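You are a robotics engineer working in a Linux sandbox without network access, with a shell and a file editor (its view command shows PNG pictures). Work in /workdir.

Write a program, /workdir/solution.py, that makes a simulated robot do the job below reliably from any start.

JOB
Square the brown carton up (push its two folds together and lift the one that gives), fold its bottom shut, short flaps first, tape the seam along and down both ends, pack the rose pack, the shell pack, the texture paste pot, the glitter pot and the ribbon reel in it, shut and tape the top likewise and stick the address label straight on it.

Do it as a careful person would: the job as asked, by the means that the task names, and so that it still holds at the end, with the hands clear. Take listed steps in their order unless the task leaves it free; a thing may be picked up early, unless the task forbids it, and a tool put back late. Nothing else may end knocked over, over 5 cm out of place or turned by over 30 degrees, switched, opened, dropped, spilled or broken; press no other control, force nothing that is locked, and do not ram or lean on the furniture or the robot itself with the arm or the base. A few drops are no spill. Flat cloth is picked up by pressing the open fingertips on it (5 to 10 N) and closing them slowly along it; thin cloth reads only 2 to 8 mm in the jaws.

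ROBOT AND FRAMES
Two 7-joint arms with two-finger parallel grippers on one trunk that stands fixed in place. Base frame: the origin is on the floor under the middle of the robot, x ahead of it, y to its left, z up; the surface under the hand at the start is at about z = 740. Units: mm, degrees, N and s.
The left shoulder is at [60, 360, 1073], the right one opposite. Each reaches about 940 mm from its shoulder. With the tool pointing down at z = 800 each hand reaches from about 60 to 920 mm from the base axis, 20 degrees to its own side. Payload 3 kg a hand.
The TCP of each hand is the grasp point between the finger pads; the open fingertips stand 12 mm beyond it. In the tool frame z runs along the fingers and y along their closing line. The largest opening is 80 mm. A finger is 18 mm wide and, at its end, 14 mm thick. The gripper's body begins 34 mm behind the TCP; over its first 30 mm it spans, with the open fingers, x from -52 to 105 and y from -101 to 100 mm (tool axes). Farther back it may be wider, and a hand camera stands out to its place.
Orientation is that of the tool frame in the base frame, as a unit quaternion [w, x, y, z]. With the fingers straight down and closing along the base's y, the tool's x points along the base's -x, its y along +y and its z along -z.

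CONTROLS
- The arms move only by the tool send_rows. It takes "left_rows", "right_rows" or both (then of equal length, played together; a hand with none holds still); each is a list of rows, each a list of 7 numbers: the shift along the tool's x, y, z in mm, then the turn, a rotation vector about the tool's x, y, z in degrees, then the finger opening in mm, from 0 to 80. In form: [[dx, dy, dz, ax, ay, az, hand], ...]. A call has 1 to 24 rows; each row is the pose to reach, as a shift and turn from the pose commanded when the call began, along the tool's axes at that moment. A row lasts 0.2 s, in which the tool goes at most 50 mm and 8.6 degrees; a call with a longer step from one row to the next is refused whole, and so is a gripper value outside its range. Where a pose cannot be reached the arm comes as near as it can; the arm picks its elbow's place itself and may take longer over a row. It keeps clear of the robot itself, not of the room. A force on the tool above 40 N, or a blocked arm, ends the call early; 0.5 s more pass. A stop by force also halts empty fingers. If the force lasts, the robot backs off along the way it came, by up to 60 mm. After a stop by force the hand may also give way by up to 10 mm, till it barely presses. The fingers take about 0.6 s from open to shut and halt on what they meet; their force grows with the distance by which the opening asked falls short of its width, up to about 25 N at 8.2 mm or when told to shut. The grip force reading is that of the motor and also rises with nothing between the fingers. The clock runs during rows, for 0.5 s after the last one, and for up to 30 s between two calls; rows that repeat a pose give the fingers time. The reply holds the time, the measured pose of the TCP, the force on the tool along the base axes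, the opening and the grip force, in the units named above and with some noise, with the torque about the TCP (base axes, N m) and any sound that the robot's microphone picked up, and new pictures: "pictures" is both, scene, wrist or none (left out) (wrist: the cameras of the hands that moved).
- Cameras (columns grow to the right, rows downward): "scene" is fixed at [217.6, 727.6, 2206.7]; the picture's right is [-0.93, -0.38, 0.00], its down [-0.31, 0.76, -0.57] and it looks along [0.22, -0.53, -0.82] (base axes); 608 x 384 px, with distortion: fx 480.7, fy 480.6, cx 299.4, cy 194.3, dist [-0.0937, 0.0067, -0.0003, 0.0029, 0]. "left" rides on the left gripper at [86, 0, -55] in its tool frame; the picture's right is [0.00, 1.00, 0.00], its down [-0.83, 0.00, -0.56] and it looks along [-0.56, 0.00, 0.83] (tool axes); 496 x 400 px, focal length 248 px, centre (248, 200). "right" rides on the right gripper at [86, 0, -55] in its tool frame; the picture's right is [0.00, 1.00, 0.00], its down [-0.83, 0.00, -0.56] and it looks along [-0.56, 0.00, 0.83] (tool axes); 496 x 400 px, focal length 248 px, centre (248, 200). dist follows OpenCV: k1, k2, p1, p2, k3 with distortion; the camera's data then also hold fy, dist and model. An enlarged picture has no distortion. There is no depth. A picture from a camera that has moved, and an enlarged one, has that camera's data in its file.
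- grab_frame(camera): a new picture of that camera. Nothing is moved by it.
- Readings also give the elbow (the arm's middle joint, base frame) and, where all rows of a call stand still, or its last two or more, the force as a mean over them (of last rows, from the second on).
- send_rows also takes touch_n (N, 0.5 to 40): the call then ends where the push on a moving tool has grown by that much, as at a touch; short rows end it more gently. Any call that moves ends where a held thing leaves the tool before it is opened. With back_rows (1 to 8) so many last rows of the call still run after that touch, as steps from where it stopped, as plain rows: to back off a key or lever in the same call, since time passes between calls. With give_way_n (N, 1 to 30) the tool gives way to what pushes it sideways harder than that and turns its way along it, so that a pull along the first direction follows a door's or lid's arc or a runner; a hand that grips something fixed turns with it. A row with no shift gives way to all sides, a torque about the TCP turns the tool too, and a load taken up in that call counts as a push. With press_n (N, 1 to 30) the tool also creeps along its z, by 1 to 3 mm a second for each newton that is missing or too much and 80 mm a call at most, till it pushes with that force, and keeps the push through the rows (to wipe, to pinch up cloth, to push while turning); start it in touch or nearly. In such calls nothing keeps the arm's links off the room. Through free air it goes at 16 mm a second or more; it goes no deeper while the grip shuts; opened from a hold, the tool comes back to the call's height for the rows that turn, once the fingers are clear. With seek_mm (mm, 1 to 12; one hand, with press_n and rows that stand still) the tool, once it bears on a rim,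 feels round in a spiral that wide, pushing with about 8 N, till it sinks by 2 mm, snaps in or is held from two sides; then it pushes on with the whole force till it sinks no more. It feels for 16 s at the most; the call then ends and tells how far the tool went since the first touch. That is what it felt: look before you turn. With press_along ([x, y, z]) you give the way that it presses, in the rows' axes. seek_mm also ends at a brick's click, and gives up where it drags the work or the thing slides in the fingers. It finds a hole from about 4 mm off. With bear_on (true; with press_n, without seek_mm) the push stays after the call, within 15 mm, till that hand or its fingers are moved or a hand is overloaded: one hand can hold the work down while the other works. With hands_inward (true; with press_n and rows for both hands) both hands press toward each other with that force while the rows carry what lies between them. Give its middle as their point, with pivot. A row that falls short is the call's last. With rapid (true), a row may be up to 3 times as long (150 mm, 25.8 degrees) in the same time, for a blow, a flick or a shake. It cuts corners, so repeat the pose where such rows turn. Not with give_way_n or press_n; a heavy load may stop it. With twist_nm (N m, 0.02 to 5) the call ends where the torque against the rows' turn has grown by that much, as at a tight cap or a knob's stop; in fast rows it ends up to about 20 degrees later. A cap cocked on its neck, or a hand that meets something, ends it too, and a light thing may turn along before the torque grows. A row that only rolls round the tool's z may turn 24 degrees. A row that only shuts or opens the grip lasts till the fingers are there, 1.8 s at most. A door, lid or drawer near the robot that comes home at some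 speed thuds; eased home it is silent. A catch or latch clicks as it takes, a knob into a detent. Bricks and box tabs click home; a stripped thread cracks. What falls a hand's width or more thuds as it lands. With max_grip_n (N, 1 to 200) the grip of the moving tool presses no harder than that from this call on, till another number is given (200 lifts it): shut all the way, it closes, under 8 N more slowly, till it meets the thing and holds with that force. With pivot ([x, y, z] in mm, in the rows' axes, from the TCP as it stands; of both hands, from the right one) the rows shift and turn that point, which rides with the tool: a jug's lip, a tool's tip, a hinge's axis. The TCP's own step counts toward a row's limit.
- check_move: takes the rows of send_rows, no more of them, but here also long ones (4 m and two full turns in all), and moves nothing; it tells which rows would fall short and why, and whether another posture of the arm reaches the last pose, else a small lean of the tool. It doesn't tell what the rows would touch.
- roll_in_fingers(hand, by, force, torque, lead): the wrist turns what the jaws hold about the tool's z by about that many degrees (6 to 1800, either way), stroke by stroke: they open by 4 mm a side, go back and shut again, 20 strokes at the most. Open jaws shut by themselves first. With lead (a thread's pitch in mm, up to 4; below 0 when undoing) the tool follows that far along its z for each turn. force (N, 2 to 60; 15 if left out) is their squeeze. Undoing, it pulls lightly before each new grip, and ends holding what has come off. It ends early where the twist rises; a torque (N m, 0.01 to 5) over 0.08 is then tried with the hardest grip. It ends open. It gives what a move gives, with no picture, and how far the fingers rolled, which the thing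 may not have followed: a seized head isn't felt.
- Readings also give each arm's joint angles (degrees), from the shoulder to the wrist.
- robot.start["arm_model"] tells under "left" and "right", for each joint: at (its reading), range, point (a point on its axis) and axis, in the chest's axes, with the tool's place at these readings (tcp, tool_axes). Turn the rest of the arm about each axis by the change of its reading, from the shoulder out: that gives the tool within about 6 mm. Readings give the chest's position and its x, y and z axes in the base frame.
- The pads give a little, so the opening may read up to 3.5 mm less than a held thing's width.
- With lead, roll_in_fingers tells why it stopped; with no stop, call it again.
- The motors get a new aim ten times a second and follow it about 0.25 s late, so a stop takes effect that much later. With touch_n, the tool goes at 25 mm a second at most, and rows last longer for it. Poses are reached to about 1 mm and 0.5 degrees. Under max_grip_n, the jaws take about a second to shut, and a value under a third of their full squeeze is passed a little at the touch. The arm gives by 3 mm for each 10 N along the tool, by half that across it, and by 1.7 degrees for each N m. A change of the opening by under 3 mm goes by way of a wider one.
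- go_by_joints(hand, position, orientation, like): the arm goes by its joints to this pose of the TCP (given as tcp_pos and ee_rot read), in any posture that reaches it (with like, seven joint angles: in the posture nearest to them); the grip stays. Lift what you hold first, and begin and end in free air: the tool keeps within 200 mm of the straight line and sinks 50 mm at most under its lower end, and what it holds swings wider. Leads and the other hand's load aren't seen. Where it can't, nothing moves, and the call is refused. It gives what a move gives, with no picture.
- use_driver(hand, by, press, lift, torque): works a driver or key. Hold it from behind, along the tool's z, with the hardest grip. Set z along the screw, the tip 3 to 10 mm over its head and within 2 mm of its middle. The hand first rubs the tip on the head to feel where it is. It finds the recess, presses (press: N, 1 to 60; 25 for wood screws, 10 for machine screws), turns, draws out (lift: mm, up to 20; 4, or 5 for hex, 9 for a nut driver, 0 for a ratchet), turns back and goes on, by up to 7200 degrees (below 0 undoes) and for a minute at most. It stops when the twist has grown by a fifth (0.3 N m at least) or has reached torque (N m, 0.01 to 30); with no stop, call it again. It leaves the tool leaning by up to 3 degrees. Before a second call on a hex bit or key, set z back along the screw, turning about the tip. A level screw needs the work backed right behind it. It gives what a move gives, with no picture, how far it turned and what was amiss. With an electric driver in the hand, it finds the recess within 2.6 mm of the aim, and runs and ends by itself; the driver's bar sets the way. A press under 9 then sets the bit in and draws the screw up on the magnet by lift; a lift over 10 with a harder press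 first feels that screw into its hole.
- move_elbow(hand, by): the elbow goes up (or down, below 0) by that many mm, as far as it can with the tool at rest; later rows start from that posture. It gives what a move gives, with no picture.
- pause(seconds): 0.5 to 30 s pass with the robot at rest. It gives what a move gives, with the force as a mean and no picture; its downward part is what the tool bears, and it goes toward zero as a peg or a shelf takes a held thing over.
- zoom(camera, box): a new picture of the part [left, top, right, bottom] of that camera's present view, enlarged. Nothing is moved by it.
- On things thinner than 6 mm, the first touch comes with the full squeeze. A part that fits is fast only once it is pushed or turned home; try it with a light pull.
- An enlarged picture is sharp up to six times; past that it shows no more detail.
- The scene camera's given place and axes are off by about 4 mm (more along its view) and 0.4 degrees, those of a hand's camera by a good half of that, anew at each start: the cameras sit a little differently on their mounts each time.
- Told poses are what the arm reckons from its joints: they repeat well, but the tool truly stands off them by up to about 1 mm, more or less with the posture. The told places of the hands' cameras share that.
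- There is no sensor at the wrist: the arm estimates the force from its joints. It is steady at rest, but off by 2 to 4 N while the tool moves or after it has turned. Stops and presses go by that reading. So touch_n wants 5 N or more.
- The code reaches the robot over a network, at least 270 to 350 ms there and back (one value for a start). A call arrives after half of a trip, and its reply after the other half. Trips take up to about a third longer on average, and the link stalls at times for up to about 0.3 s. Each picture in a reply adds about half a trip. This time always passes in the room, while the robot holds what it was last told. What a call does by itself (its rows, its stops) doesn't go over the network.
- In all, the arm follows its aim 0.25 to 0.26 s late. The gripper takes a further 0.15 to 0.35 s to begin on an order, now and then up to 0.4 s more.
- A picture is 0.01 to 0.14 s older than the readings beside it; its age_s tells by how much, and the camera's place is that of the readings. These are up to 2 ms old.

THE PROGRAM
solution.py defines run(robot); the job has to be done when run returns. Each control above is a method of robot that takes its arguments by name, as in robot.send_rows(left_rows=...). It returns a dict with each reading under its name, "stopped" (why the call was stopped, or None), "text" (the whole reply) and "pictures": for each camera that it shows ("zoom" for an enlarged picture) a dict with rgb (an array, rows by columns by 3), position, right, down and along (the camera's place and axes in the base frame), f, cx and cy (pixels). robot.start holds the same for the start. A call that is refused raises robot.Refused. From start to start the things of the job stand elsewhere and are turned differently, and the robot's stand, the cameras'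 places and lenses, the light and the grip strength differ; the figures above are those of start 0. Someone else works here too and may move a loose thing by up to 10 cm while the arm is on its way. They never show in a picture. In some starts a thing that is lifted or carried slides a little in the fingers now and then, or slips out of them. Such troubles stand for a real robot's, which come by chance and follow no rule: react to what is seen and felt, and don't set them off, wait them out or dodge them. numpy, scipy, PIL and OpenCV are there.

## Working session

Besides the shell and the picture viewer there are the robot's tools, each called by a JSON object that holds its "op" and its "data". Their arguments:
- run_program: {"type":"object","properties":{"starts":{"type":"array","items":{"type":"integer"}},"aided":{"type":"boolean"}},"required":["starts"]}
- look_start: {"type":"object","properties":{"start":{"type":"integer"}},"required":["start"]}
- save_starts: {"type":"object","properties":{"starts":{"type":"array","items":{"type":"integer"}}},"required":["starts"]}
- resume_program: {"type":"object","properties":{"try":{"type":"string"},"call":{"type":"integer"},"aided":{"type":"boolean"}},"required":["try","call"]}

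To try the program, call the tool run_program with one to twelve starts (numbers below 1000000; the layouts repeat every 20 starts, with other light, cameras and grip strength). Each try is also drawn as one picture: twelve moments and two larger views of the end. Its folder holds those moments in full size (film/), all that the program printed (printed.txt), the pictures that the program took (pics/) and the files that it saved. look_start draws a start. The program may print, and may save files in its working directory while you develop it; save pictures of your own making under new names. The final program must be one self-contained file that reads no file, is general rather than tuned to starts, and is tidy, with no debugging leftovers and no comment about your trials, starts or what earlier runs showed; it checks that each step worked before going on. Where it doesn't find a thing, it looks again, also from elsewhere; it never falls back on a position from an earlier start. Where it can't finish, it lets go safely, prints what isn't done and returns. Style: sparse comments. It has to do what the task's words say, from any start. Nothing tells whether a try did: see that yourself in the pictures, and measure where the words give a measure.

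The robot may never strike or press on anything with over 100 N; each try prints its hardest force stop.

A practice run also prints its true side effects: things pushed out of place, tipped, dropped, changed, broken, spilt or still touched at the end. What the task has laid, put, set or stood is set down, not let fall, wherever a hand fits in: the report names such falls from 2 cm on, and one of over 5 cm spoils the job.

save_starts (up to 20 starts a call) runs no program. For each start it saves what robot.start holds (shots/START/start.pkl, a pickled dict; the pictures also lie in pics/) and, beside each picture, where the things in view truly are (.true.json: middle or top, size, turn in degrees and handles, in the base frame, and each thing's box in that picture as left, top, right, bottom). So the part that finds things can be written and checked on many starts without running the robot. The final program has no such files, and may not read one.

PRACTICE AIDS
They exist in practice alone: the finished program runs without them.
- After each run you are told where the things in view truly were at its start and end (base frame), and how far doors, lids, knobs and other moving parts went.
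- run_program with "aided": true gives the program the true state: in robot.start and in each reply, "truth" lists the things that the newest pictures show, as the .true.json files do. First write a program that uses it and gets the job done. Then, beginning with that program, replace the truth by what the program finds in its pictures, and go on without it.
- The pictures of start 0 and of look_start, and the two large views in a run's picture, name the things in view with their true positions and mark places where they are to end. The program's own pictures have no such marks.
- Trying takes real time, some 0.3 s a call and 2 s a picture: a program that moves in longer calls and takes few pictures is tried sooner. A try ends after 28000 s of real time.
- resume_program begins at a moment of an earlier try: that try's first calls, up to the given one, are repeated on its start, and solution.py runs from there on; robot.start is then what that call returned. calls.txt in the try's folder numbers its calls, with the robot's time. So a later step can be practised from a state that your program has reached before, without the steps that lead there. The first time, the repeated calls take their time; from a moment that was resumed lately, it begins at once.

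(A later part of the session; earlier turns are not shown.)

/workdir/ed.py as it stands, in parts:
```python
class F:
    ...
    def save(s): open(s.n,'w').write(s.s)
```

View /workdir/w/b.png

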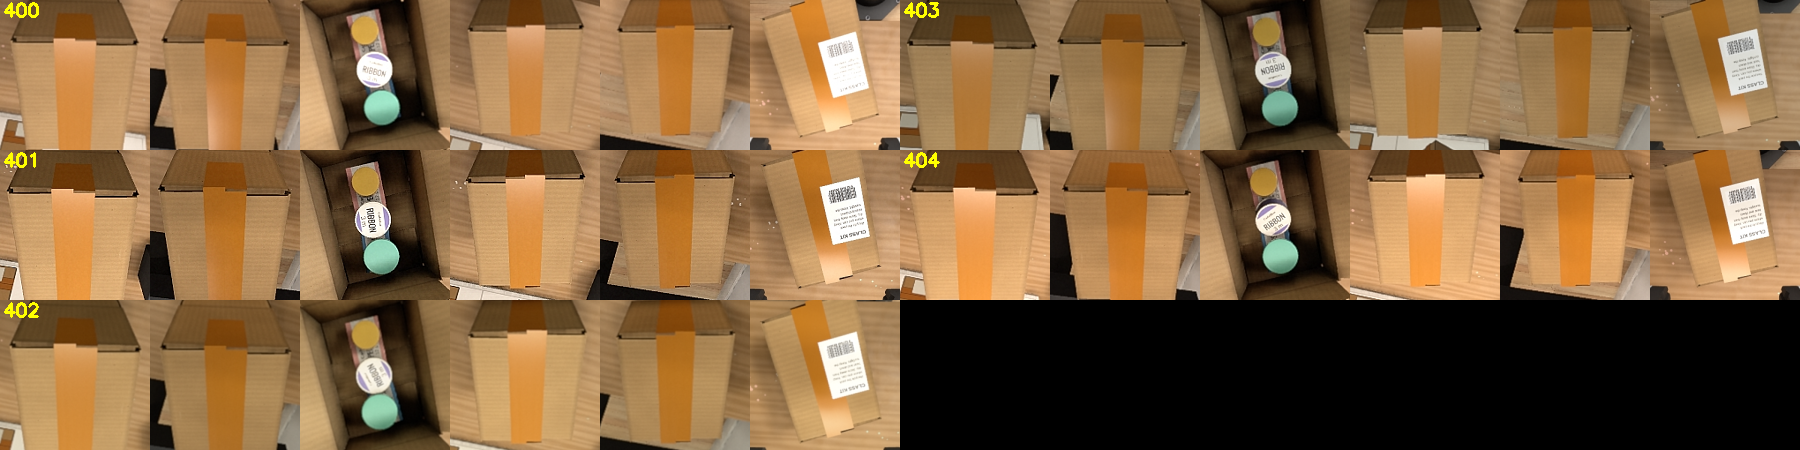

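View /workdir/w/a.png

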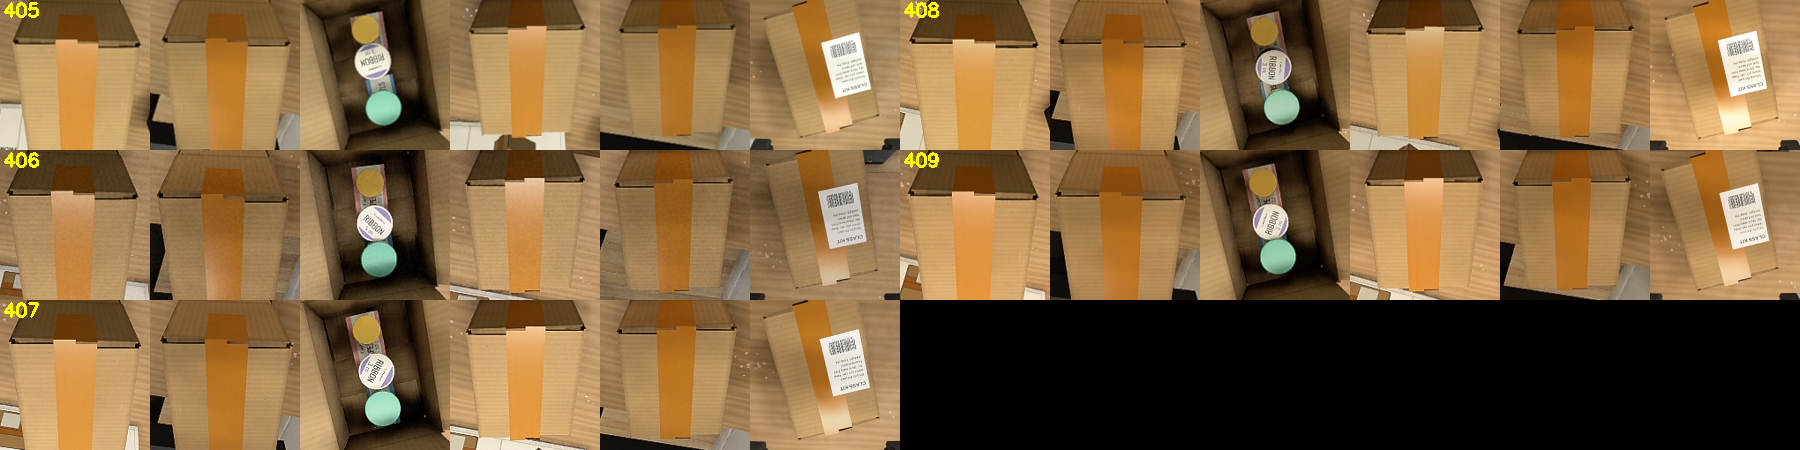

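{"op": "run_program", "data": {"starts": [410,411,412,413,414,415,416,417,418,419]}}

```text
start 410: the program ran to its end; ended at 1073 s after 445 calls; force stops 0; side effects: none; picture: runs/109_start410/film.png
truly, at the start (base frame, mm): brown carton middle [552.0, -224.0, 742.0], turned -104.0 degrees; rose pack middle [474.0, 108.0, 761.0], turned -90.0 degrees; brown carton inside top [509.0, -213.0, 813.0], turned -104.0 degrees; shell pack middle [475.0, -12.0, 759.0], turned -90.0 degrees; texture paste pot middle [564.0, 128.0, 766.0], turned -90.0 degrees; glitter pot middle [564.0, 48.0, 765.0], turned -90.0 degrees; ribbon reel middle [565.0, -32.0, 759.0], turned -90.0 degrees; address label middle [674.0, 60.0, 815.0], turned -73.0 degrees; label feeder middle [711.0, 71.0, 777.0], turned -73.0 degrees; order board middle [519.0, 48.0, 743.0], turned -90.0 degrees; brown carton back top flap middle [602.0, -381.0, 751.0], turned to 0.0 degrees (shut 90.0, open 0.0); brown carton back wall middle [518.0, -360.0, 751.0], turned to 178.0 degrees (shut 90.0, open 0.0); brown carton right top flap middle [591.0, -409.0, 744.0], turned to -0.0 degrees (shut 90.0, open 0.0); brown carton front top flap middle [636.0, -245.0, 742.0], turned to 0.0 degrees (shut 90.0, open 0.0); brown carton left top flap middle [640.0, -215.0, 748.0], turned to 0.0 degrees (shut 90.0, open 0.0); brown carton right wall middle [511.0, -389.0, 744.0], turned to 2.0 degrees (shut 90.0, open 0.0)
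truly, at the end (base frame, mm): brown carton middle [562.0, -344.0, 792.0], turned -165.0 degrees; address label middle [537.0, -242.0, 845.0], turned -76.0 degrees; brown carton right top flap middle [477.0, -291.0, 839.0], turned to 89.9 degrees (shut 90.0, open 0.0); brown carton front top flap middle [553.0, -310.0, 843.0], turned to 90.2 degrees (shut 90.0, open 0.0); brown carton right wall middle [443.0, -301.0, 792.0], turned to 88.1 degrees (shut 90.0, open 0.0); brown carton back top flap middle [530.0, -241.0, 843.0], turned to 90.2 degrees (shut 90.0, open 0.0); teal tape gun middle [613.0, -584.0, 769.0], turned -4.0 degrees
truly, parts that move: brown carton back top flap turns from 90 (shut) to 0 (open) degrees: 0 at the start, -97.8 to 90.3 on the way, 90.2 at the end; brown carton back wall turns from 90 (shut) to 0 (open) degrees: 178 at the start, 45 to 178 on the way, 91.9 at the end; brown carton right top flap turns from 90 (shut) to 0 (open) degrees: -0 at the start, -0 to 109 on the way, 89.9 at the end; brown carton front top flap turns from 90 (shut) to 0 (open) degrees: 0 at the start, -98.5 to 90.3 on the way, 90.2 at the end; brown carton left top flap turns from 90 (shut) to 0 (open) degrees: 0 at the start, -0.8 to 110.5 on the way, 89.9 at the end; brown carton right wall turns from 90 (shut) to 0 (open) degrees: 2 at the start, 2 to 135 on the way, 88.1 at the end; brown carton left wall turns from 90 (shut) to 0 (open) degrees: 2 at the start, 2 to 135 on the way, 88.1 at the end; brown carton back bottom flap turns from 90 (shut) to 0 (open) degrees: 0 at the start, -1.5 to 90.3 on the way, 90 at the end

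start 411: the program ran to its end; ended at 981 s after 388 calls; force stops 1, the hardest at 40 N; side effects: ck label is still touched; picture: runs/109_start411/film.png
truly, at the start (base frame, mm): brown carton middle [618.0, -166.0, 742.0], turned -103.0 degrees; rose pack middle [527.0, 223.0, 761.0], turned -92.0 degrees; brown carton inside top [574.0, -156.0, 813.0], turned -103.0 degrees; shell pack middle [524.0, 103.0, 759.0], turned -92.0 degrees; texture paste pot middle [617.0, 240.0, 766.0], turned -92.0 degrees; glitter pot middle [615.0, 160.0, 765.0], turned -92.0 degrees; ribbon reel middle [613.0, 80.0, 759.0], turned -92.0 degrees; address label middle [773.0, 106.0, 815.0], turned -65.0 degrees; brown carton left top flap middle [705.0, -154.0, 748.0], turned to 0.0 degrees (shut 90.0, open 0.0); brown carton front top flap middle [702.0, -184.0, 742.0], turned to 0.0 degrees (shut 90.0, open 0.0); brown carton left wall middle [624.0, -136.0, 748.0], turned to 2.0 degrees (shut 90.0, open 0.0); brown carton back top flap middle [671.0, -321.0, 751.0], turned to 0.0 degrees (shut 90.0, open 0.0); brown carton back wall middle [587.0, -302.0, 751.0], turned to 178.0 degrees (shut 90.0, open 0.0); brown carton right top flap middle [661.0, -350.0, 744.0], turned to -0.0 degrees (shut 90.0, open 0.0); brown carton right wall middle [580.0, -332.0, 744.0], turned to 2.0 degrees (shut 90.0, open 0.0); brown carton left bottom flap middle [544.0, -118.0, 748.0], turned to 0.0 degrees (shut 90.0, open 0.0)
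truly, at the end (base frame, mm): brown carton middle [575.0, -258.0, 792.0], turned -168.0 degrees; address label middle [417.0, 349.0, 1072.0], turned -8.0 degrees; brown carton right top flap middle [493.0, -202.0, 839.0], turned to 90.0 degrees (shut 90.0, open 0.0); brown carton front top flap middle [568.0, -223.0, 843.0], turned to 90.3 degrees (shut 90.0, open 0.0)
truly, parts that move: brown carton left top flap turns from 90 (shut) to 0 (open) degrees: 0 at the start, -0.8 to 110.5 on the way, 90 at the end; brown carton front top flap turns from 90 (shut) to 0 (open) degrees: 0 at the start, -97.8 to 90.3 on the way, 90.3 at the end; brown carton left wall turns from 90 (shut) to 0 (open) degrees: 2 at the start, 2 to 135 on the way, 88.1 at the end; brown carton back top flap turns from 90 (shut) to 0 (open) degrees: 0 at the start, -97.3 to 90.3 on the way, 90.3 at the end; brown carton back wall turns from 90 (shut) to 0 (open) degrees: 178 at the start, 45 to 178 on the way, 91.9 at the end; brown carton right top flap turns from 90 (shut) to 0 (open) degrees: -0 at the start, -0 to 109.3 on the way, 90 at the end; brown carton right wall turns from 90 (shut) to 0 (open) degrees: 2 at the start, 2 to 135 on the way, 88.1 at the end; brown carton left bottom flap turns from 90 (shut) to 0 (open) degrees: 0 at the start, 0 to 112.6 on the way, 89.7 at the end
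Stopped: stopped in row 2 (left hand): the force on the tool passed its limit at 40 N (the readings are from after the stop); the commanded pose is now the measured one. Not done: sticking the label on.

start 412: the program ran to its end; ended at 1052 s after 432 calls; force stops 0; side effects: none; picture: runs/109_start412/film.png
truly, at the start (base frame, mm): brown carton middle [680.0, -123.0, 742.0], turned -98.0 degrees; rose pack middle [557.0, 225.0, 761.0], turned -104.0 degrees; brown carton inside top [636.0, -117.0, 813.0], turned -98.0 degrees; shell pack middle [528.0, 108.0, 759.0], turned -104.0 degrees; texture paste pot middle [649.0, 222.0, 766.0], turned -104.0 degrees; glitter pot middle [630.0, 144.0, 765.0], turned -104.0 degrees; ribbon reel middle [610.0, 67.0, 759.0], turned -104.0 degrees; address label middle [789.0, 167.0, 815.0], turned -85.0 degrees; brown carton back bottom flap middle [575.0, -250.0, 751.0], turned to 0.0 degrees (shut 90.0, open 0.0); brown carton right bottom flap middle [574.0, -280.0, 744.0], turned to -0.0 degrees (shut 90.0, open 0.0); brown carton back wall middle [660.0, -262.0, 751.0], turned to 178.0 degrees (shut 90.0, open 0.0); brown carton right wall middle [656.0, -292.0, 744.0], turned to 2.0 degrees (shut 90.0, open 0.0); brown carton front bottom flap middle [595.0, -111.0, 742.0], turned to 0.0 degrees (shut 90.0, open 0.0); brown carton left bottom flap middle [603.0, -82.0, 748.0], turned to 0.0 degrees (shut 90.0, open 0.0); brown carton left wall middle [684.0, -94.0, 748.0], turned to 2.0 degrees (shut 90.0, open 0.0); brown carton back top flap middle [746.0, -274.0, 751.0], turned to 0.0 degrees (shut 90.0, open 0.0)
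truly, at the end (base frame, mm): brown carton middle [574.0, -262.0, 792.0], turned -167.0 degrees; address label middle [547.0, -158.0, 845.0], turned -77.0 degrees; brown carton right top flap middle [490.0, -206.0, 839.0], turned to 89.9 degrees (shut 90.0, open 0.0); brown carton front top flap middle [566.0, -227.0, 843.0], turned to 90.2 degrees (shut 90.0, open 0.0); brown carton right wall middle [456.0, -215.0, 792.0], turned to 87.6 degrees (shut 90.0, open 0.0); teal tape gun middle [670.0, -552.0, 769.0], turned 28.0 degrees
truly, parts that move: brown carton back bottom flap turns from 90 (shut) to 0 (open) degrees: 0 at the start, -1.8 to 90.3 on the way, 90 at the end; brown carton right bottom flap turns from 90 (shut) to 0 (open) degrees: -0 at the start, -0 to 113.6 on the way, 89.7 at the end; brown carton back wall turns from 90 (shut) to 0 (open) degrees: 178 at the start, 45 to 178 on the way, 92.4 at the end; brown carton right wall turns from 90 (shut) to 0 (open) degrees: 2 at the start, 2 to 135 on the way, 87.6 at the end; brown carton front bottom flap turns from 90 (shut) to 0 (open) degrees: 0 at the start, -0.9 to 90.3 on the way, 90 at the end; brown carton left bottom flap turns from 90 (shut) to 0 (open) degrees: 0 at the start, 0 to 112.9 on the way, 89.7 at the end; brown carton left wall turns from 90 (shut) to 0 (open) degrees: 2 at the start, 2 to 135 on the way, 87.6 at the end; brown carton back top flap turns from 90 (shut) to 0 (open) degrees: 0 at the start, -98 to 90.4 on the way, 90.2 at the end

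start 413: the program ran to its end; ended at 1055 s after 420 calls; force stops 0; side effects: rose pack was let fall 2 cm into its place; picture: runs/109_start413/film.png
truly, at the start (base frame, mm): brown carton middle [640.0, -146.0, 742.0], turned -98.0 degrees; rose pack middle [623.0, 145.0, 761.0], turned 97.0 degrees; brown carton inside top [595.0, -140.0, 813.0], turned -98.0 degrees; shell pack middle [609.0, 264.0, 759.0], turned 97.0 degrees; texture paste pot middle [536.0, 114.0, 766.0], turned 97.0 degrees; glitter pot middle [527.0, 194.0, 765.0], turned 97.0 degrees; ribbon reel middle [517.0, 273.0, 759.0], turned 97.0 degrees; address label middle [723.0, 138.0, 815.0], turned -83.0 degrees; order board middle [571.0, 199.0, 743.0], turned 97.0 degrees; brown carton back bottom flap middle [535.0, -272.0, 751.0], turned to 0.0 degrees (shut 90.0, open 0.0); brown carton back wall middle [620.0, -284.0, 751.0], turned to 178.0 degrees (shut 90.0, open 0.0); brown carton front bottom flap middle [554.0, -134.0, 742.0], turned to 0.0 degrees (shut 90.0, open 0.0); brown carton left bottom flap middle [562.0, -105.0, 748.0], turned to 0.0 degrees (shut 90.0, open 0.0); brown carton left wall middle [644.0, -116.0, 748.0], turned to 2.0 degrees (shut 90.0, open 0.0); label feeder middle [760.0, 143.0, 777.0], turned -83.0 degrees; brown carton back top flap middle [706.0, -296.0, 751.0], turned to 0.0 degrees (shut 90.0, open 0.0)
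truly, at the end (base frame, mm): brown carton middle [575.0, -262.0, 792.0], turned -168.0 degrees; address label middle [546.0, -159.0, 845.0], turned -78.0 degrees; brown carton right top flap middle [493.0, -206.0, 839.0], turned to 89.8 degrees (shut 90.0, open 0.0); brown carton front top flap middle [567.0, -227.0, 843.0], turned to 90.2 degrees (shut 90.0, open 0.0); order board middle [571.0, 199.0, 743.0], turned 97.0 degrees
truly, parts that move: brown carton back bottom flap turns from 90 (shut) to 0 (open) degrees: 0 at the start, -1.5 to 90.3 on the way, 90 at the end; brown carton back wall turns from 90 (shut) to 0 (open) degrees: 178 at the start, 45 to 178 on the way, 92 at the end; brown carton front bottom flap turns from 90 (shut) to 0 (open) degrees: 0 at the start, -0.5 to 90.3 on the way, 90 at the end; brown carton left bottom flap turns from 90 (shut) to 0 (open) degrees: 0 at the start, 0 to 113.1 on the way, 89.7 at the end; brown carton left wall turns from 90 (shut) to 0 (open) degrees: 2 at the start, 2 to 135 on the way, 88 at the end; brown carton back top flap turns from 90 (shut) to 0 (open) degrees: 0 at the start, -97.8 to 90.3 on the way, 90.2 at the end; brown carton front top flap turns from 90 (shut) to 0 (open) degrees: 0 at the start, -98.6 to 90.3 on the way, 90.2 at the end; brown carton left top flap turns from 90 (shut) to 0 (open) degrees: 0 at the start, -0.9 to 110.4 on the way, 89.8 at the end

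start 414: the program ran to its end; ended at 1060 s after 443 calls; force stops 0; side effects: rose pack was let fall 3 cm into its place; picture: runs/109_start414/film.png
truly, at the start (base frame, mm): rose pack middle [505.0, 276.0, 761.0], turned 84.0 degrees; brown carton inside top [616.0, -85.0, 813.0], turned 170.0 degrees; shell pack middle [518.0, 396.0, 759.0], turned 84.0 degrees; texture paste pot middle [414.0, 266.0, 766.0], turned 84.0 degrees; glitter pot middle [422.0, 345.0, 765.0], turned 84.0 degrees; ribbon reel middle [430.0, 425.0, 759.0], turned 84.0 degrees; address label middle [601.0, 134.0, 815.0], turned -88.0 degrees; order board middle [467.0, 341.0, 743.0], turned 84.0 degrees; brown carton left wall middle [638.0, -134.0, 748.0], turned to 2.0 degrees (shut 90.0, open 0.0); brown carton left bottom flap middle [653.0, -53.0, 748.0], turned to 0.0 degrees (shut 90.0, open 0.0); brown carton left top flap middle [624.0, -215.0, 748.0], turned to 0.0 degrees (shut 90.0, open 0.0); brown carton front bottom flap middle [624.0, -44.0, 742.0], turned to 0.0 degrees (shut 90.0, open 0.0); brown carton front top flap middle [594.0, -214.0, 742.0], turned to 0.0 degrees (shut 90.0, open 0.0); carton leaflet middle [851.0, -36.0, 873.0], turned -84.0 degrees; brown carton back wall middle [471.0, -104.0, 751.0], turned to 178.0 degrees (shut 90.0, open 0.0); brown carton back bottom flap middle [486.0, -19.0, 751.0], turned to 0.0 degrees (shut 90.0, open 0.0)
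truly, at the end (base frame, mm): brown carton middle [556.0, -273.0, 792.0], turned -164.0 degrees; address label middle [526.0, -171.0, 845.0], turned -73.0 degrees; order board middle [467.0, 341.0, 743.0], turned 84.0 degrees; teal tape gun middle [585.0, -515.0, 769.0], turned -3.0 degrees; brown carton right top flap middle [470.0, -221.0, 839.0], turned to 89.9 degrees (shut 90.0, open 0.0); brown carton front top flap middle [547.0, -239.0, 843.0], turned to 90.2 degrees (shut 90.0, open 0.0); brown carton right wall middle [436.0, -232.0, 792.0], turned to 87.4 degrees (shut 90.0, open 0.0)
truly, parts that move: brown carton left wall turns from 90 (shut) to 0 (open) degrees: 2 at the start, 2 to 135 on the way, 87.4 at the end; brown carton left bottom flap turns from 90 (shut) to 0 (open) degrees: 0 at the start, 0 to 113.9 on the way, 89.7 at the end; brown carton left top flap turns from 90 (shut) to 0 (open) degrees: 0 at the start, -0.7 to 110.5 on the way, 89.9 at the end; brown carton front bottom flap turns from 90 (shut) to 0 (open) degrees: 0 at the start, -0.9 to 90.3 on the way, 90 at the end; brown carton front top flap turns from 90 (shut) to 0 (open) degrees: 0 at the start, -97.6 to 90.3 on the way, 90.2 at the end; brown carton back wall turns from 90 (shut) to 0 (open) degrees: 178 at the start, 45 to 178 on the way, 92.6 at the end; brown carton back bottom flap turns from 90 (shut) to 0 (open) degrees: 0 at the start, -1.5 to 90.3 on the way, 90 at the end; brown carton back top flap turns from 90 (shut) to 0 (open) degrees: 0 at the start, -97.7 to 90.3 on the way, 90.2 at the end

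start 415: the program ran to its end; ended at 1180 s after 486 calls; force stops 0; side effects: rose pack was let fall 2 cm into its place; picture: runs/109_start415/film.png
truly, at the start (base frame, mm): rose pack middle [358.0, 129.0, 761.0], turned -74.0 degrees; brown carton inside top [563.0, -240.0, 813.0], turned 174.0 degrees; shell pack middle [392.0, 14.0, 759.0], turned -74.0 degrees; texture paste pot middle [439.0, 174.0, 766.0], turned -74.0 degrees; glitter pot middle [461.0, 97.0, 765.0], turned -74.0 degrees; ribbon reel middle [484.0, 20.0, 759.0], turned -74.0 degrees; address label middle [643.0, 65.0, 815.0], turned -110.0 degrees; label feeder middle [679.0, 52.0, 777.0], turned -110.0 degrees; brown carton back wall middle [419.0, -269.0, 751.0], turned to 178.0 degrees (shut 90.0, open 0.0); brown carton back bottom flap middle [429.0, -184.0, 751.0], turned to 0.0 degrees (shut 90.0, open 0.0); brown carton left wall middle [588.0, -288.0, 748.0], turned to 2.0 degrees (shut 90.0, open 0.0); brown carton back top flap middle [410.0, -355.0, 751.0], turned to 0.0 degrees (shut 90.0, open 0.0); brown carton front bottom flap middle [568.0, -199.0, 742.0], turned to 0.0 degrees (shut 90.0, open 0.0); brown carton left bottom flap middle [597.0, -206.0, 748.0], turned to 0.0 degrees (shut 90.0, open 0.0); brown carton front top flap middle [549.0, -370.0, 742.0], turned to 0.0 degrees (shut 90.0, open 0.0); brown carton right top flap middle [381.0, -348.0, 744.0], turned to -0.0 degrees (shut 90.0, open 0.0)
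truly, at the end (base frame, mm): brown carton middle [556.0, -317.0, 792.0], turned -165.0 degrees; address label middle [523.0, -216.0, 845.0], turned -75.0 degrees; brown carton right top flap middle [470.0, -264.0, 839.0], turned to 89.9 degrees (shut 90.0, open 0.0); teal tape gun middle [505.0, -635.0, 769.0], turned 6.0 degrees; brown carton front top flap middle [547.0, -283.0, 843.0], turned to 90.2 degrees (shut 90.0, open 0.0); brown carton right wall middle [436.0, -274.0, 792.0], turned to 87.6 degrees (shut 90.0, open 0.0); brown carton back top flap middle [523.0, -214.0, 843.0], turned to 90.2 degrees (shut 90.0, open 0.0); brown carton left top flap middle [599.0, -233.0, 839.0], turned to 89.9 degrees (shut 90.0, open 0.0)
truly, parts that move: brown carton back wall turns from 90 (shut) to 0 (open) degrees: 178 at the start, 45 to 178 on the way, 92.4 at the end; brown carton back bottom flap turns from 90 (shut) to 0 (open) degrees: 0 at the start, -1.5 to 90.3 on the way, 90 at the end; brown carton left wall turns from 90 (shut) to 0 (open) degrees: 2 at the start, 2 to 135 on the way, 87.6 at the end; brown carton back top flap turns from 90 (shut) to 0 (open) degrees: 0 at the start, -97.2 to 90.3 on the way, 90.2 at the end; brown carton front bottom flap turns from 90 (shut) to 0 (open) degrees: 0 at the start, -0.4 to 90.3 on the way, 90 at the end; brown carton left bottom flap turns from 90 (shut) to 0 (open) degrees: 0 at the start, 0 to 113.3 on the way, 89.7 at the end; brown carton front top flap turns from 90 (shut) to 0 (open) degrees: 0 at the start, -97.4 to 90.3 on the way, 90.2 at the end; brown carton right top flap turns from 90 (shut) to 0 (open) degrees: -0 at the start, -0 to 109.6 on the way, 89.9 at the end

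start 416: the program ran to its end; ended at 1026 s after 422 calls; force stops 0; side effects: none; picture: runs/109_start416/film.png
truly, at the start (base frame, mm): brown carton middle [557.0, -235.0, 742.0], turned -17.0 degrees; rose pack middle [544.0, 139.0, 761.0], turned 66.0 degrees; brown carton inside top [544.0, -277.0, 813.0], turned -17.0 degrees; shell pack middle [594.0, 248.0, 759.0], turned 66.0 degrees; texture paste pot middle [454.0, 158.0, 766.0], turned 66.0 degrees; glitter pot middle [487.0, 231.0, 765.0], turned 66.0 degrees; ribbon reel middle [520.0, 304.0, 759.0], turned 66.0 degrees; address label middle [714.0, 90.0, 815.0], turned -82.0 degrees; order board middle [528.0, 212.0, 743.0], turned 66.0 degrees; brown carton left wall middle [528.0, -226.0, 748.0], turned to 2.0 degrees (shut 90.0, open 0.0); brown carton left bottom flap middle [504.0, -305.0, 748.0], turned to 0.0 degrees (shut 90.0, open 0.0); label feeder middle [751.0, 96.0, 777.0], turned -82.0 degrees; brown carton front bottom flap middle [532.0, -317.0, 742.0], turned to 0.0 degrees (shut 90.0, open 0.0); brown carton left top flap middle [551.0, -147.0, 748.0], turned to 0.0 degrees (shut 90.0, open 0.0); brown carton front top flap middle [581.0, -152.0, 742.0], turned to 0.0 degrees (shut 90.0, open 0.0); brown carton back wall middle [691.0, -275.0, 751.0], turned to 178.0 degrees (shut 90.0, open 0.0)
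truly, at the end (base frame, mm): brown carton middle [561.0, -262.0, 792.0], turned -168.0 degrees; address label middle [534.0, -159.0, 845.0], turned -79.0 degrees; order board middle [528.0, 212.0, 743.0], turned 66.0 degrees; brown carton right top flap middle [479.0, -204.0, 839.0], turned to 89.9 degrees (shut 90.0, open 0.0); brown carton front top flap middle [554.0, -227.0, 843.0], turned to 90.2 degrees (shut 90.0, open 0.0)
truly, parts that move: brown carton left wall turns from 90 (shut) to 0 (open) degrees: 2 at the start, 2 to 135 on the way, 87.4 at the end; brown carton left bottom flap turns from 90 (shut) to 0 (open) degrees: 0 at the start, 0 to 112.9 on the way, 89.7 at the end; brown carton front bottom flap turns from 90 (shut) to 0 (open) degrees: 0 at the start, -1 to 90.3 on the way, 90 at the end; brown carton left top flap turns from 90 (shut) to 0 (open) degrees: 0 at the start, -1.2 to 110.5 on the way, 89.9 at the end; brown carton front top flap turns from 90 (shut) to 0 (open) degrees: 0 at the start, -97.7 to 90.3 on the way, 90.2 at the end; brown carton back wall turns from 90 (shut) to 0 (open) degrees: 178 at the start, 45 to 178 on the way, 92.6 at the end; brown carton back top flap turns from 90 (shut) to 0 (open) degrees: 0 at the start, -96.7 to 90.3 on the way, 90.2 at the end; brown carton back bottom flap turns from 90 (shut) to 0 (open) degrees: 0 at the start, -1.5 to 90.3 on the way, 90 at the end

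start 417: the program ran to its end; ended at 1003 s after 421 calls; force stops 0; side effects: none; picture: runs/109_start417/film.png
truly, at the start (base frame, mm): rose pack middle [470.0, 167.0, 761.0], turned -91.0 degrees; brown carton inside top [557.0, -238.0, 813.0], turned -76.0 degrees; shell pack middle [468.0, 47.0, 759.0], turned -91.0 degrees; texture paste pot middle [560.0, 186.0, 766.0], turned -91.0 degrees; glitter pot middle [559.0, 106.0, 765.0], turned -91.0 degrees; ribbon reel middle [558.0, 26.0, 759.0], turned -91.0 degrees; address label middle [692.0, 56.0, 815.0], turned -108.0 degrees; brown carton back wall middle [634.0, -363.0, 751.0], turned to 178.0 degrees (shut 90.0, open 0.0); brown carton back bottom flap middle [550.0, -384.0, 751.0], turned to 0.0 degrees (shut 90.0, open 0.0); order board middle [514.0, 106.0, 743.0], turned -91.0 degrees; brown carton back top flap middle [718.0, -343.0, 751.0], turned to 0.0 degrees (shut 90.0, open 0.0); label feeder middle [728.0, 45.0, 777.0], turned -108.0 degrees; brown carton left wall middle [593.0, -198.0, 748.0], turned to 2.0 degrees (shut 90.0, open 0.0); brown carton front bottom flap middle [517.0, -248.0, 742.0], turned to 0.0 degrees (shut 90.0, open 0.0); brown carton left bottom flap middle [513.0, -218.0, 748.0], turned to 0.0 degrees (shut 90.0, open 0.0); brown carton front top flap middle [684.0, -207.0, 742.0], turned to 0.0 degrees (shut 90.0, open 0.0)
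truly, at the end (base frame, mm): brown carton middle [569.0, -285.0, 792.0], turned -165.0 degrees; address label middle [537.0, -185.0, 845.0], turned -75.0 degrees; brown carton right top flap middle [484.0, -232.0, 839.0], turned to 89.9 degrees (shut 90.0, open 0.0); teal tape gun middle [603.0, -556.0, 769.0], turned 7.0 degrees; brown carton front top flap middle [560.0, -251.0, 843.0], turned to 90.2 degrees (shut 90.0, open 0.0); brown carton right wall middle [450.0, -243.0, 792.0], turned to 88.1 degrees (shut 90.0, open 0.0)
truly, parts that move: brown carton back wall turns from 90 (shut) to 0 (open) degrees: 178 at the start, 45 to 178 on the way, 91.9 at the end; brown carton back bottom flap turns from 90 (shut) to 0 (open) degrees: 0 at the start, -1.5 to 90.3 on the way, 90 at the end; brown carton back top flap turns from 90 (shut) to 0 (open) degrees: 0 at the start, -97.9 to 90.3 on the way, 90.2 at the end; brown carton left wall turns from 90 (shut) to 0 (open) degrees: 2 at the start, 2 to 135 on the way, 88.1 at the end; brown carton front bottom flap turns from 90 (shut) to 0 (open) degrees: 0 at the start, -0.5 to 90.3 on the way, 90 at the end; brown carton left bottom flap turns from 90 (shut) to 0 (open) degrees: 0 at the start, 0 to 112.8 on the way, 89.7 at the end; brown carton front top flap turns from 90 (shut) to 0 (open) degrees: 0 at the start, -97.5 to 90.3 on the way, 90.2 at the end; brown carton left top flap turns from 90 (shut) to 0 (open) degrees: 0 at the start, -0.5 to 110.5 on the way, 89.9 at the end

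start 418: the program ran to its end; ended at 939 s after 394 calls; force stops 0; side effects: none; picture: runs/109_start418/film.png
truly, at the start (base frame, mm): brown carton middle [730.0, -287.0, 742.0], turned -120.0 degrees; rose pack middle [643.0, 4.0, 761.0], turned 88.0 degrees; brown carton inside top [691.0, -265.0, 813.0], turned -120.0 degrees; shell pack middle [648.0, 124.0, 759.0], turned 88.0 degrees; texture paste pot middle [553.0, -13.0, 766.0], turned 88.0 degrees; glitter pot middle [556.0, 67.0, 765.0], turned 88.0 degrees; ribbon reel middle [559.0, 147.0, 759.0], turned 88.0 degrees; address label middle [756.0, -3.0, 815.0], turned -62.0 degrees; order board middle [601.0, 66.0, 743.0], turned 88.0 degrees; brown carton back bottom flap middle [586.0, -366.0, 751.0], turned to 0.0 degrees (shut 90.0, open 0.0); brown carton right bottom flap middle [574.0, -394.0, 744.0], turned to -0.0 degrees (shut 90.0, open 0.0); brown carton back wall middle [661.0, -409.0, 751.0], turned to 178.0 degrees (shut 90.0, open 0.0); brown carton right wall middle [646.0, -435.0, 744.0], turned to 2.0 degrees (shut 90.0, open 0.0); label feeder middle [790.0, 15.0, 777.0], turned -62.0 degrees; brown carton front bottom flap middle [655.0, -244.0, 742.0], turned to 0.0 degrees (shut 90.0, open 0.0); brown carton left bottom flap middle [673.0, -220.0, 748.0], turned to 0.0 degrees (shut 90.0, open 0.0)
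truly, at the end (base frame, mm): brown carton middle [623.0, -340.0, 792.0], turned -169.0 degrees; ribbon reel middle [592.0, -273.0, 790.0], turned -95.0 degrees; address label middle [756.0, -3.0, 815.0], turned -62.0 degrees; brown carton front top flap middle [618.0, -313.0, 866.0], turned to 50.0 degrees (shut 90.0, open 0.0); brown carton right top flap middle [541.0, -281.0, 840.0], turned to 88.5 degrees (shut 90.0, open 0.0); brown carton right wall middle [506.0, -289.0, 792.0], turned to 87.6 degrees (shut 90.0, open 0.0); brown carton back top flap middle [595.0, -227.0, 866.0], turned to 50.0 degrees (shut 90.0, open 0.0)
truly, parts that move: brown carton back bottom flap turns from 90 (shut) to 0 (open) degrees: 0 at the start, -1.5 to 90.3 on the way, 90 at the end; brown carton right bottom flap turns from 90 (shut) to 0 (open) degrees: -0 at the start, -0 to 112.3 on the way, 89.7 at the end; brown carton back wall turns from 90 (shut) to 0 (open) degrees: 178 at the start, 45 to 178 on the way, 92.4 at the end; brown carton right wall turns from 90 (shut) to 0 (open) degrees: 2 at the start, 2 to 135 on the way, 87.6 at the end; brown carton front bottom flap turns from 90 (shut) to 0 (open) degrees: 0 at the start, -0.9 to 90.3 on the way, 90 at the end; brown carton left bottom flap turns from 90 (shut) to 0 (open) degrees: 0 at the start, 0 to 113.7 on the way, 89.7 at the end; brown carton back top flap turns from 90 (shut) to 0 (open) degrees: 0 at the start, -97.5 to 90.3 on the way, 50 at the end; brown carton left wall turns from 90 (shut) to 0 (open) degrees: 2 at the start, 2 to 135 on the way, 87.6 at the end
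Stopped: it found no way there; nothing moved. Not done: taping the top, sticking the label on.

start 419: the program ran to its end; ended at 1002 s after 401 calls; force stops 1, the hardest at 40 N; side effects: none; picture: runs/109_start419/film.png
truly, at the start (base frame, mm): brown carton middle [503.0, -135.0, 742.0], turned -112.0 degrees; rose pack middle [496.0, 225.0, 761.0], turned 105.0 degrees; brown carton inside top [462.0, -118.0, 813.0], turned -112.0 degrees; shell pack middle [465.0, 341.0, 759.0], turned 105.0 degrees; texture paste pot middle [414.0, 183.0, 766.0], turned 105.0 degrees; glitter pot middle [393.0, 260.0, 765.0], turned 105.0 degrees; ribbon reel middle [373.0, 338.0, 759.0], turned 105.0 degrees; address label middle [597.0, 108.0, 815.0], turned -88.0 degrees; order board middle [437.0, 272.0, 743.0], turned 105.0 degrees; label feeder middle [635.0, 110.0, 777.0], turned -88.0 degrees; carton leaflet middle [833.0, -197.0, 873.0], turned -73.0 degrees; brown carton left top flap middle [591.0, -138.0, 748.0], turned to 0.0 degrees (shut 90.0, open 0.0); brown carton front top flap middle [583.0, -168.0, 742.0], turned to 0.0 degrees (shut 90.0, open 0.0); brown carton left wall middle [514.0, -107.0, 748.0], turned to 2.0 degrees (shut 90.0, open 0.0); brown carton back top flap middle [529.0, -297.0, 751.0], turned to 0.0 degrees (shut 90.0, open 0.0); brown carton back wall middle [450.0, -264.0, 751.0], turned to 178.0 degrees (shut 90.0, open 0.0)
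truly, at the end (base frame, mm): brown carton middle [567.0, -296.0, 792.0], turned -167.0 degrees; ribbon reel middle [550.0, -230.0, 789.0], turned -67.0 degrees; address label middle [597.0, 108.0, 815.0], turned -88.0 degrees; teal tape gun middle [511.0, -670.0, 767.0], turned 109.0 degrees; brown carton front top flap middle [561.0, -270.0, 866.0], turned to 49.7 degrees (shut 90.0, open 0.0); order board middle [437.0, 272.0, 743.0], turned 105.0 degrees; brown carton right top flap middle [483.0, -241.0, 840.0], turned to 88.4 degrees (shut 90.0, open 0.0); brown carton right wall middle [449.0, -251.0, 792.0], turned to 87.8 degrees (shut 90.0, open 0.0); brown carton back top flap middle [535.0, -184.0, 866.0], turned to 49.8 degrees (shut 90.0, open 0.0)
truly, parts that move: brown carton left top flap turns from 90 (shut) to 0 (open) degrees: 0 at the start, -1 to 110.4 on the way, 88.4 at the end; brown carton front top flap turns from 90 (shut) to 0 (open) degrees: 0 at the start, -97.9 to 90.3 on the way, 49.7 at the end; brown carton left wall turns from 90 (shut) to 0 (open) degrees: 2 at the start, 2 to 135 on the way, 87.7 at the end; brown carton back top flap turns from 90 (shut) to 0 (open) degrees: 0 at the start, -97.5 to 90.3 on the way, 49.8 at the end; brown carton back wall turns from 90 (shut) to 0 (open) degrees: 178 at the start, 45 to 178 on the way, 92.2 at the end; brown carton right top flap turns from 90 (shut) to 0 (open) degrees: -0 at the start, -0 to 109.3 on the way, 88.4 at the end; brown carton right wall turns from 90 (shut) to 0 (open) degrees: 2 at the start, 2 to 135 on the way, 87.8 at the end; brown carton left bottom flap turns from 90 (shut) to 0 (open) degrees: 0 at the start, 0 to 113.2 on the way, 89.7 at the end
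Stopped: stopped in row 5 (right hand): the force on the tool passed its limit at 40 N (the readings are from after the stop); the commanded pose is now the measured one. Not done: taping the top, sticking the label on.
```

```bash
cd /workdir; for s in 411 418 419; do echo == $s; tail -32 runs/109_start$s/calls.txt | cut -c1-230; done; cat w/rebuild.py; cat mk.sh st.sh; cat src/kin.py
```

```text
== 411
357 910.2 s send_rows
358 911.9 s send_rows
359 913.4 s send_rows
360 916.7 s go_by_joints
361 921.8 s send_rows
362 924.2 s send_rows
363 927.0 s send_rows
364 930.0 s send_rows
365 931.9 s send_rows
366 934.2 s send_rows
367 937.3 s send_rows
368 937.7 s grab_frame
369 940.6 s send_rows
370 941.1 s grab_frame
371 947.0 s send_rows
372 948.1 s send_rows
373 948.4 s grab_frame
374 950.1 s send_rows
375 954.7 s go_by_joints
376 957.9 s send_rows
377 958.3 s grab_frame
378 962.3 s send_rows
379 964.0 s send_rows
380 964.4 s grab_frame
381 966.4 s send_rows
382 968.3 s send_rows
383 970.4 s send_rows
384 971.7 s send_rows
385 973.6 s send_rows
386 975.7 s send_rows
387 979.2 s send_rows
388 980.8 s go_by_joints
== 418
361 869.3 s grab_frame
362 872.0 s go_by_joints
363 873.9 s send_rows
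364 876.7 s send_rows
365 878.9 s send_rows
366 883.8 s send_rows
367 885.6 s send_rows
368 887.8 s send_rows
369 889.9 s send_rows
370 893.1 s go_by_joints
371 894.7 s send_rows
372 895.0 s grab_frame
373 897.0 s send_rows
374 898.8 s send_rows
375 900.4 s send_rows
376 900.8 s grab_frame
377 902.6 s send_rows
378 905.6 s send_rows
379 907.4 s send_rows
380 909.5 s send_rows
381 912.0 s send_rows
382 915.7 s send_rows
383 917.7 s send_rows
384 919.0 s go_by_joints
385 920.7 s send_rows
386 921.0 s grab_frame
387 923.0 s send_rows
388 924.7 s send_rows
389 927.2 s send_rows
390 931.3 s send_rows
391 934.1 s go_by_joints
392 938.5 s go_by_joints
== 419
370 934.6 s send_rows
371 936.3 s send_rows
372 937.4 s send_rows
373 941.7 s send_rows
374 942.0 s grab_frame
375 944.0 s send_rows
376 947.0 s send_rows
377 948.9 s send_rows
378 949.2 s grab_frame
379 951.2 s send_rows
380 954.3 s send_rows
381 956.2 s send_rows
382 958.3 s send_rows
383 960.1 s send_rows
384 964.2 s send_rows
385 965.2 s send_rows
386 966.8 s send_rows
387 968.4 s send_rows
388 968.8 s grab_frame
389 970.9 s send_rows
390 973.0 s send_rows
391 973.4 s grab_frame
392 977.9 s send_rows
393 979.7 s send_rows
394 980.1 s grab_frame
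395 982.7 s send_rows
396 984.7 s send_rows
397 988.6 s send_rows
398 994.6 s go_by_joints
399 995.7 s send_rows
400 999.9 s send_rows
401 1001.9 s go_by_joints
def rebuild(A,run):
    """state of a clean run, from its first pictures"""
    import json,glob
    from PIL import Image
    def pic(f):
        j=json.load(open(f[:-3]+'json')); j['rgb']=np.asarray(Image.open(f).convert('RGB')); return j
    d='/workdir/runs/%s/pics/'%run
    later=[pic(f) for f in sorted(glob.glob(d+'*.png')) if '/000_' not in f][:3]
    A.robot.start['pictures']={h:pic(d+'000_%s.png'%h) for h in HANDS}
    A.path=lambda *a,**k:None; A.picture=lambda h:later.pop(0); A.survey(); del A.path,A.picture
    A.box=A.station; A.step='x'
#!/bin/bash
# usage: mk.sh parts... ; reads the tail from stdin
cd /workdir; ( for p in "$@"; do cat src/$p.py; echo; done; cat ) > solution.py; python3 -m py_compile solution.py
#!/bin/bash
# usage: st.sh run mark ; prints STATE=... and tells the call number
python3 - $1 $2 <<'P'
import sys,re
d='runs/'+sys.argv[1]; print('STATE=%r'%open(d+'/st_%s.pkl'%sys.argv[2],'rb').read())
t=float(re.search(r'== %s t=([\d.]+)'%sys.argv[2],open(d+'/log.txt').read()).group(1))
print('call',[l.split()[0] for l in open(d+'/calls.txt') if l[0].isdigit() and float(l.split()[1])<=t+.35][-1],file=sys.stderr)
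P


class Chain:
    """Kinematics of one arm in the base frame, for many postures at once."""

    def __init__(self, start, hand):
        m = start['arm_model'][hand]
        C, c = np.array(start['chest axes'], float).T, np.array(start['chest position'], float)
        self.at = np.array(m['at'], float)
        self.lo, self.hi = np.array(m['range'], float).T
        self.points = np.array(m['point'], float) @ C.T + c
        self.axes = np.array([unit(C @ np.array(a)) for a in m['axis']])
        self.skews = np.array([np.cross(np.eye(3), a) for a in self.axes])
        self.tcp = C @ np.array(m['tcp'], float) + c
        self.R = Rot.from_matrix(C @ np.array(m['tool_axes'], float).T).as_matrix()
        self.seeds = np.array([[15 - s, 25, s, 115, w, 55, r]
                               for s in (-50, 0, 50) for w in (-80, 0, 80) for r in (-150, -45, 60)], float)

    def forward(self, q):
        a = np.radians(q - self.at)[:, :, None, None]
        turns = np.eye(3) + np.sin(a) * self.skews + (1 - np.cos(a)) * (self.skews @ self.skews)
        R, t = np.tile(np.eye(3), (len(q), 1, 1)), 0.0
        points, axes = np.zeros((2, len(q), 7, 3))
        for i in range(7):
            points[:, i], axes[:, i] = R @ self.points[i] + t, R @ self.axes[i]
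            R = R @ turns[:, i]
            t = points[:, i] - R @ self.points[i]
        return R @ self.tcp + t, R @ self.R, points, axes

    def inverse(self, p, R, q, rounds):
        """The postures reached from q, and how many degrees each has to spare (below 0: not reached)."""
        mid, half = (self.lo + self.hi) / 2, (self.hi - self.lo) / 2
        for k in range(rounds + 1):
            p1, R1, points, axes = self.forward(q)
            err = np.c_[(p - p1) / 300, Rot.from_matrix(R @ R1.transpose(0, 2, 1)).as_rotvec()]
            size = np.linalg.norm(err, axis=1)
            if k == rounds:
                break
            Jt = np.concatenate([np.cross(axes, p1[:, None] - points) / 300, axes], axis=2)
            J = Jt.transpose(0, 2, 1)
            Ji = Jt @ np.linalg.inv(J @ Jt + 2e-3 * np.eye(6))
            dq = Ji @ (err * np.minimum(1, 0.6 / (size[:, None] + 1e-9)))[..., None]
            if k < rounds - 3:
                strain = ((q - mid) / half) ** 5 + q * vec(0, 0, 0.002, 0, 0, 0, 0)
                dq -= 0.4 * (np.eye(7) - Ji @ J) @ strain[..., None]
            q = np.clip(q + np.degrees(np.clip(dq[..., 0], -0.6, 0.6)), self.lo, self.hi)
        spare = np.minimum(np.minimum(q - self.lo, self.hi - q).min(axis=1), (q[:, 3] - 28) / 2)
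        return q, np.where(size < 0.006, spare, -1 - 100 * size)

    def follow(self, poses, seeds=None):
        """The best first posture for passing through poses, and the least it has to spare on the way."""
        first, spare = self.inverse(*poses[0][:2], self.seeds if seeds is None else seeds, 25)
        q = first
        for (p0, R0, *_), (p1, R1, *_) in zip(poses, poses[1:]):
            r = Rot.from_matrix(R0.T @ R1).as_rotvec()
            n = int(max(np.linalg.norm(p1 - p0) / 80, np.linalg.norm(r) / 0.3)) + 1
            for i in range(1, n + 1):
                q, s = self.inverse(p0 + (p1 - p0) * i / n, R0 @ Rot.from_rotvec(r * i / n).as_matrix(), q, 7)
                spare = np.minimum(spare, s)
        k = np.argmax(np.minimum(spare, 25) - 0.05 * np.abs(first[:, 2]))
        return first[k], spare[k]
```

```bash
cd /workdir; ls runs/109_start411/pics/*.png | tail -4; ls runs/109_start418/pics/*.png | tail -4;  ls runs/109_start419/pics/*.png | tail -10; ls runs/109_start411/film; python3 - <<E
from PIL import Image,ImageDraw
import glob
fs=sorted(glob.glob('runs/109_start411/pics/*.png'))[-2:]+sorted(glob.glob('runs/109_start418/pics/*.png'))[-2:]+sorted(glob.glob('runs/109_start419/pics/*.png'))[-8:]
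W=Image.new('RGB',(496*4,1200))
for i,f in enumerate(fs):
    im=Image.open(f).convert('RGB'); ImageDraw.Draw(im).text((5,5),f[9:],fill=(255,255,0)); W.paste(im,(496*(i%4),400*(i//4)))
W.save('w/a.png')
E
```

```text
runs/109_start411/pics/422_right.png
runs/109_start411/pics/425_right.png
runs/109_start411/pics/430_left.png
runs/109_start411/pics/433_left.png
runs/109_start418/pics/414_right.png
runs/109_start418/pics/426_right.png
runs/109_start418/pics/430_right.png
runs/109_start418/pics/440_right.png
runs/109_start419/pics/379_right.png
runs/109_start419/pics/382_right.png
runs/109_start419/pics/393_right.png
runs/109_start419/pics/402_right.png
runs/109_start419/pics/410_right.png
runs/109_start419/pics/426_right.png
runs/109_start419/pics/430_right.png
runs/109_start419/pics/441_right.png
runs/109_start419/pics/444_right.png
runs/109_start419/pics/447_right.png
00_0s.png
01_37s.png
02_61s.png
03_111s.png
04_169s.png
05_245s.png
06_307s.png
07_426s.png
08_594s.png
09_774s.png
10_859s.png
11_981s.png
```

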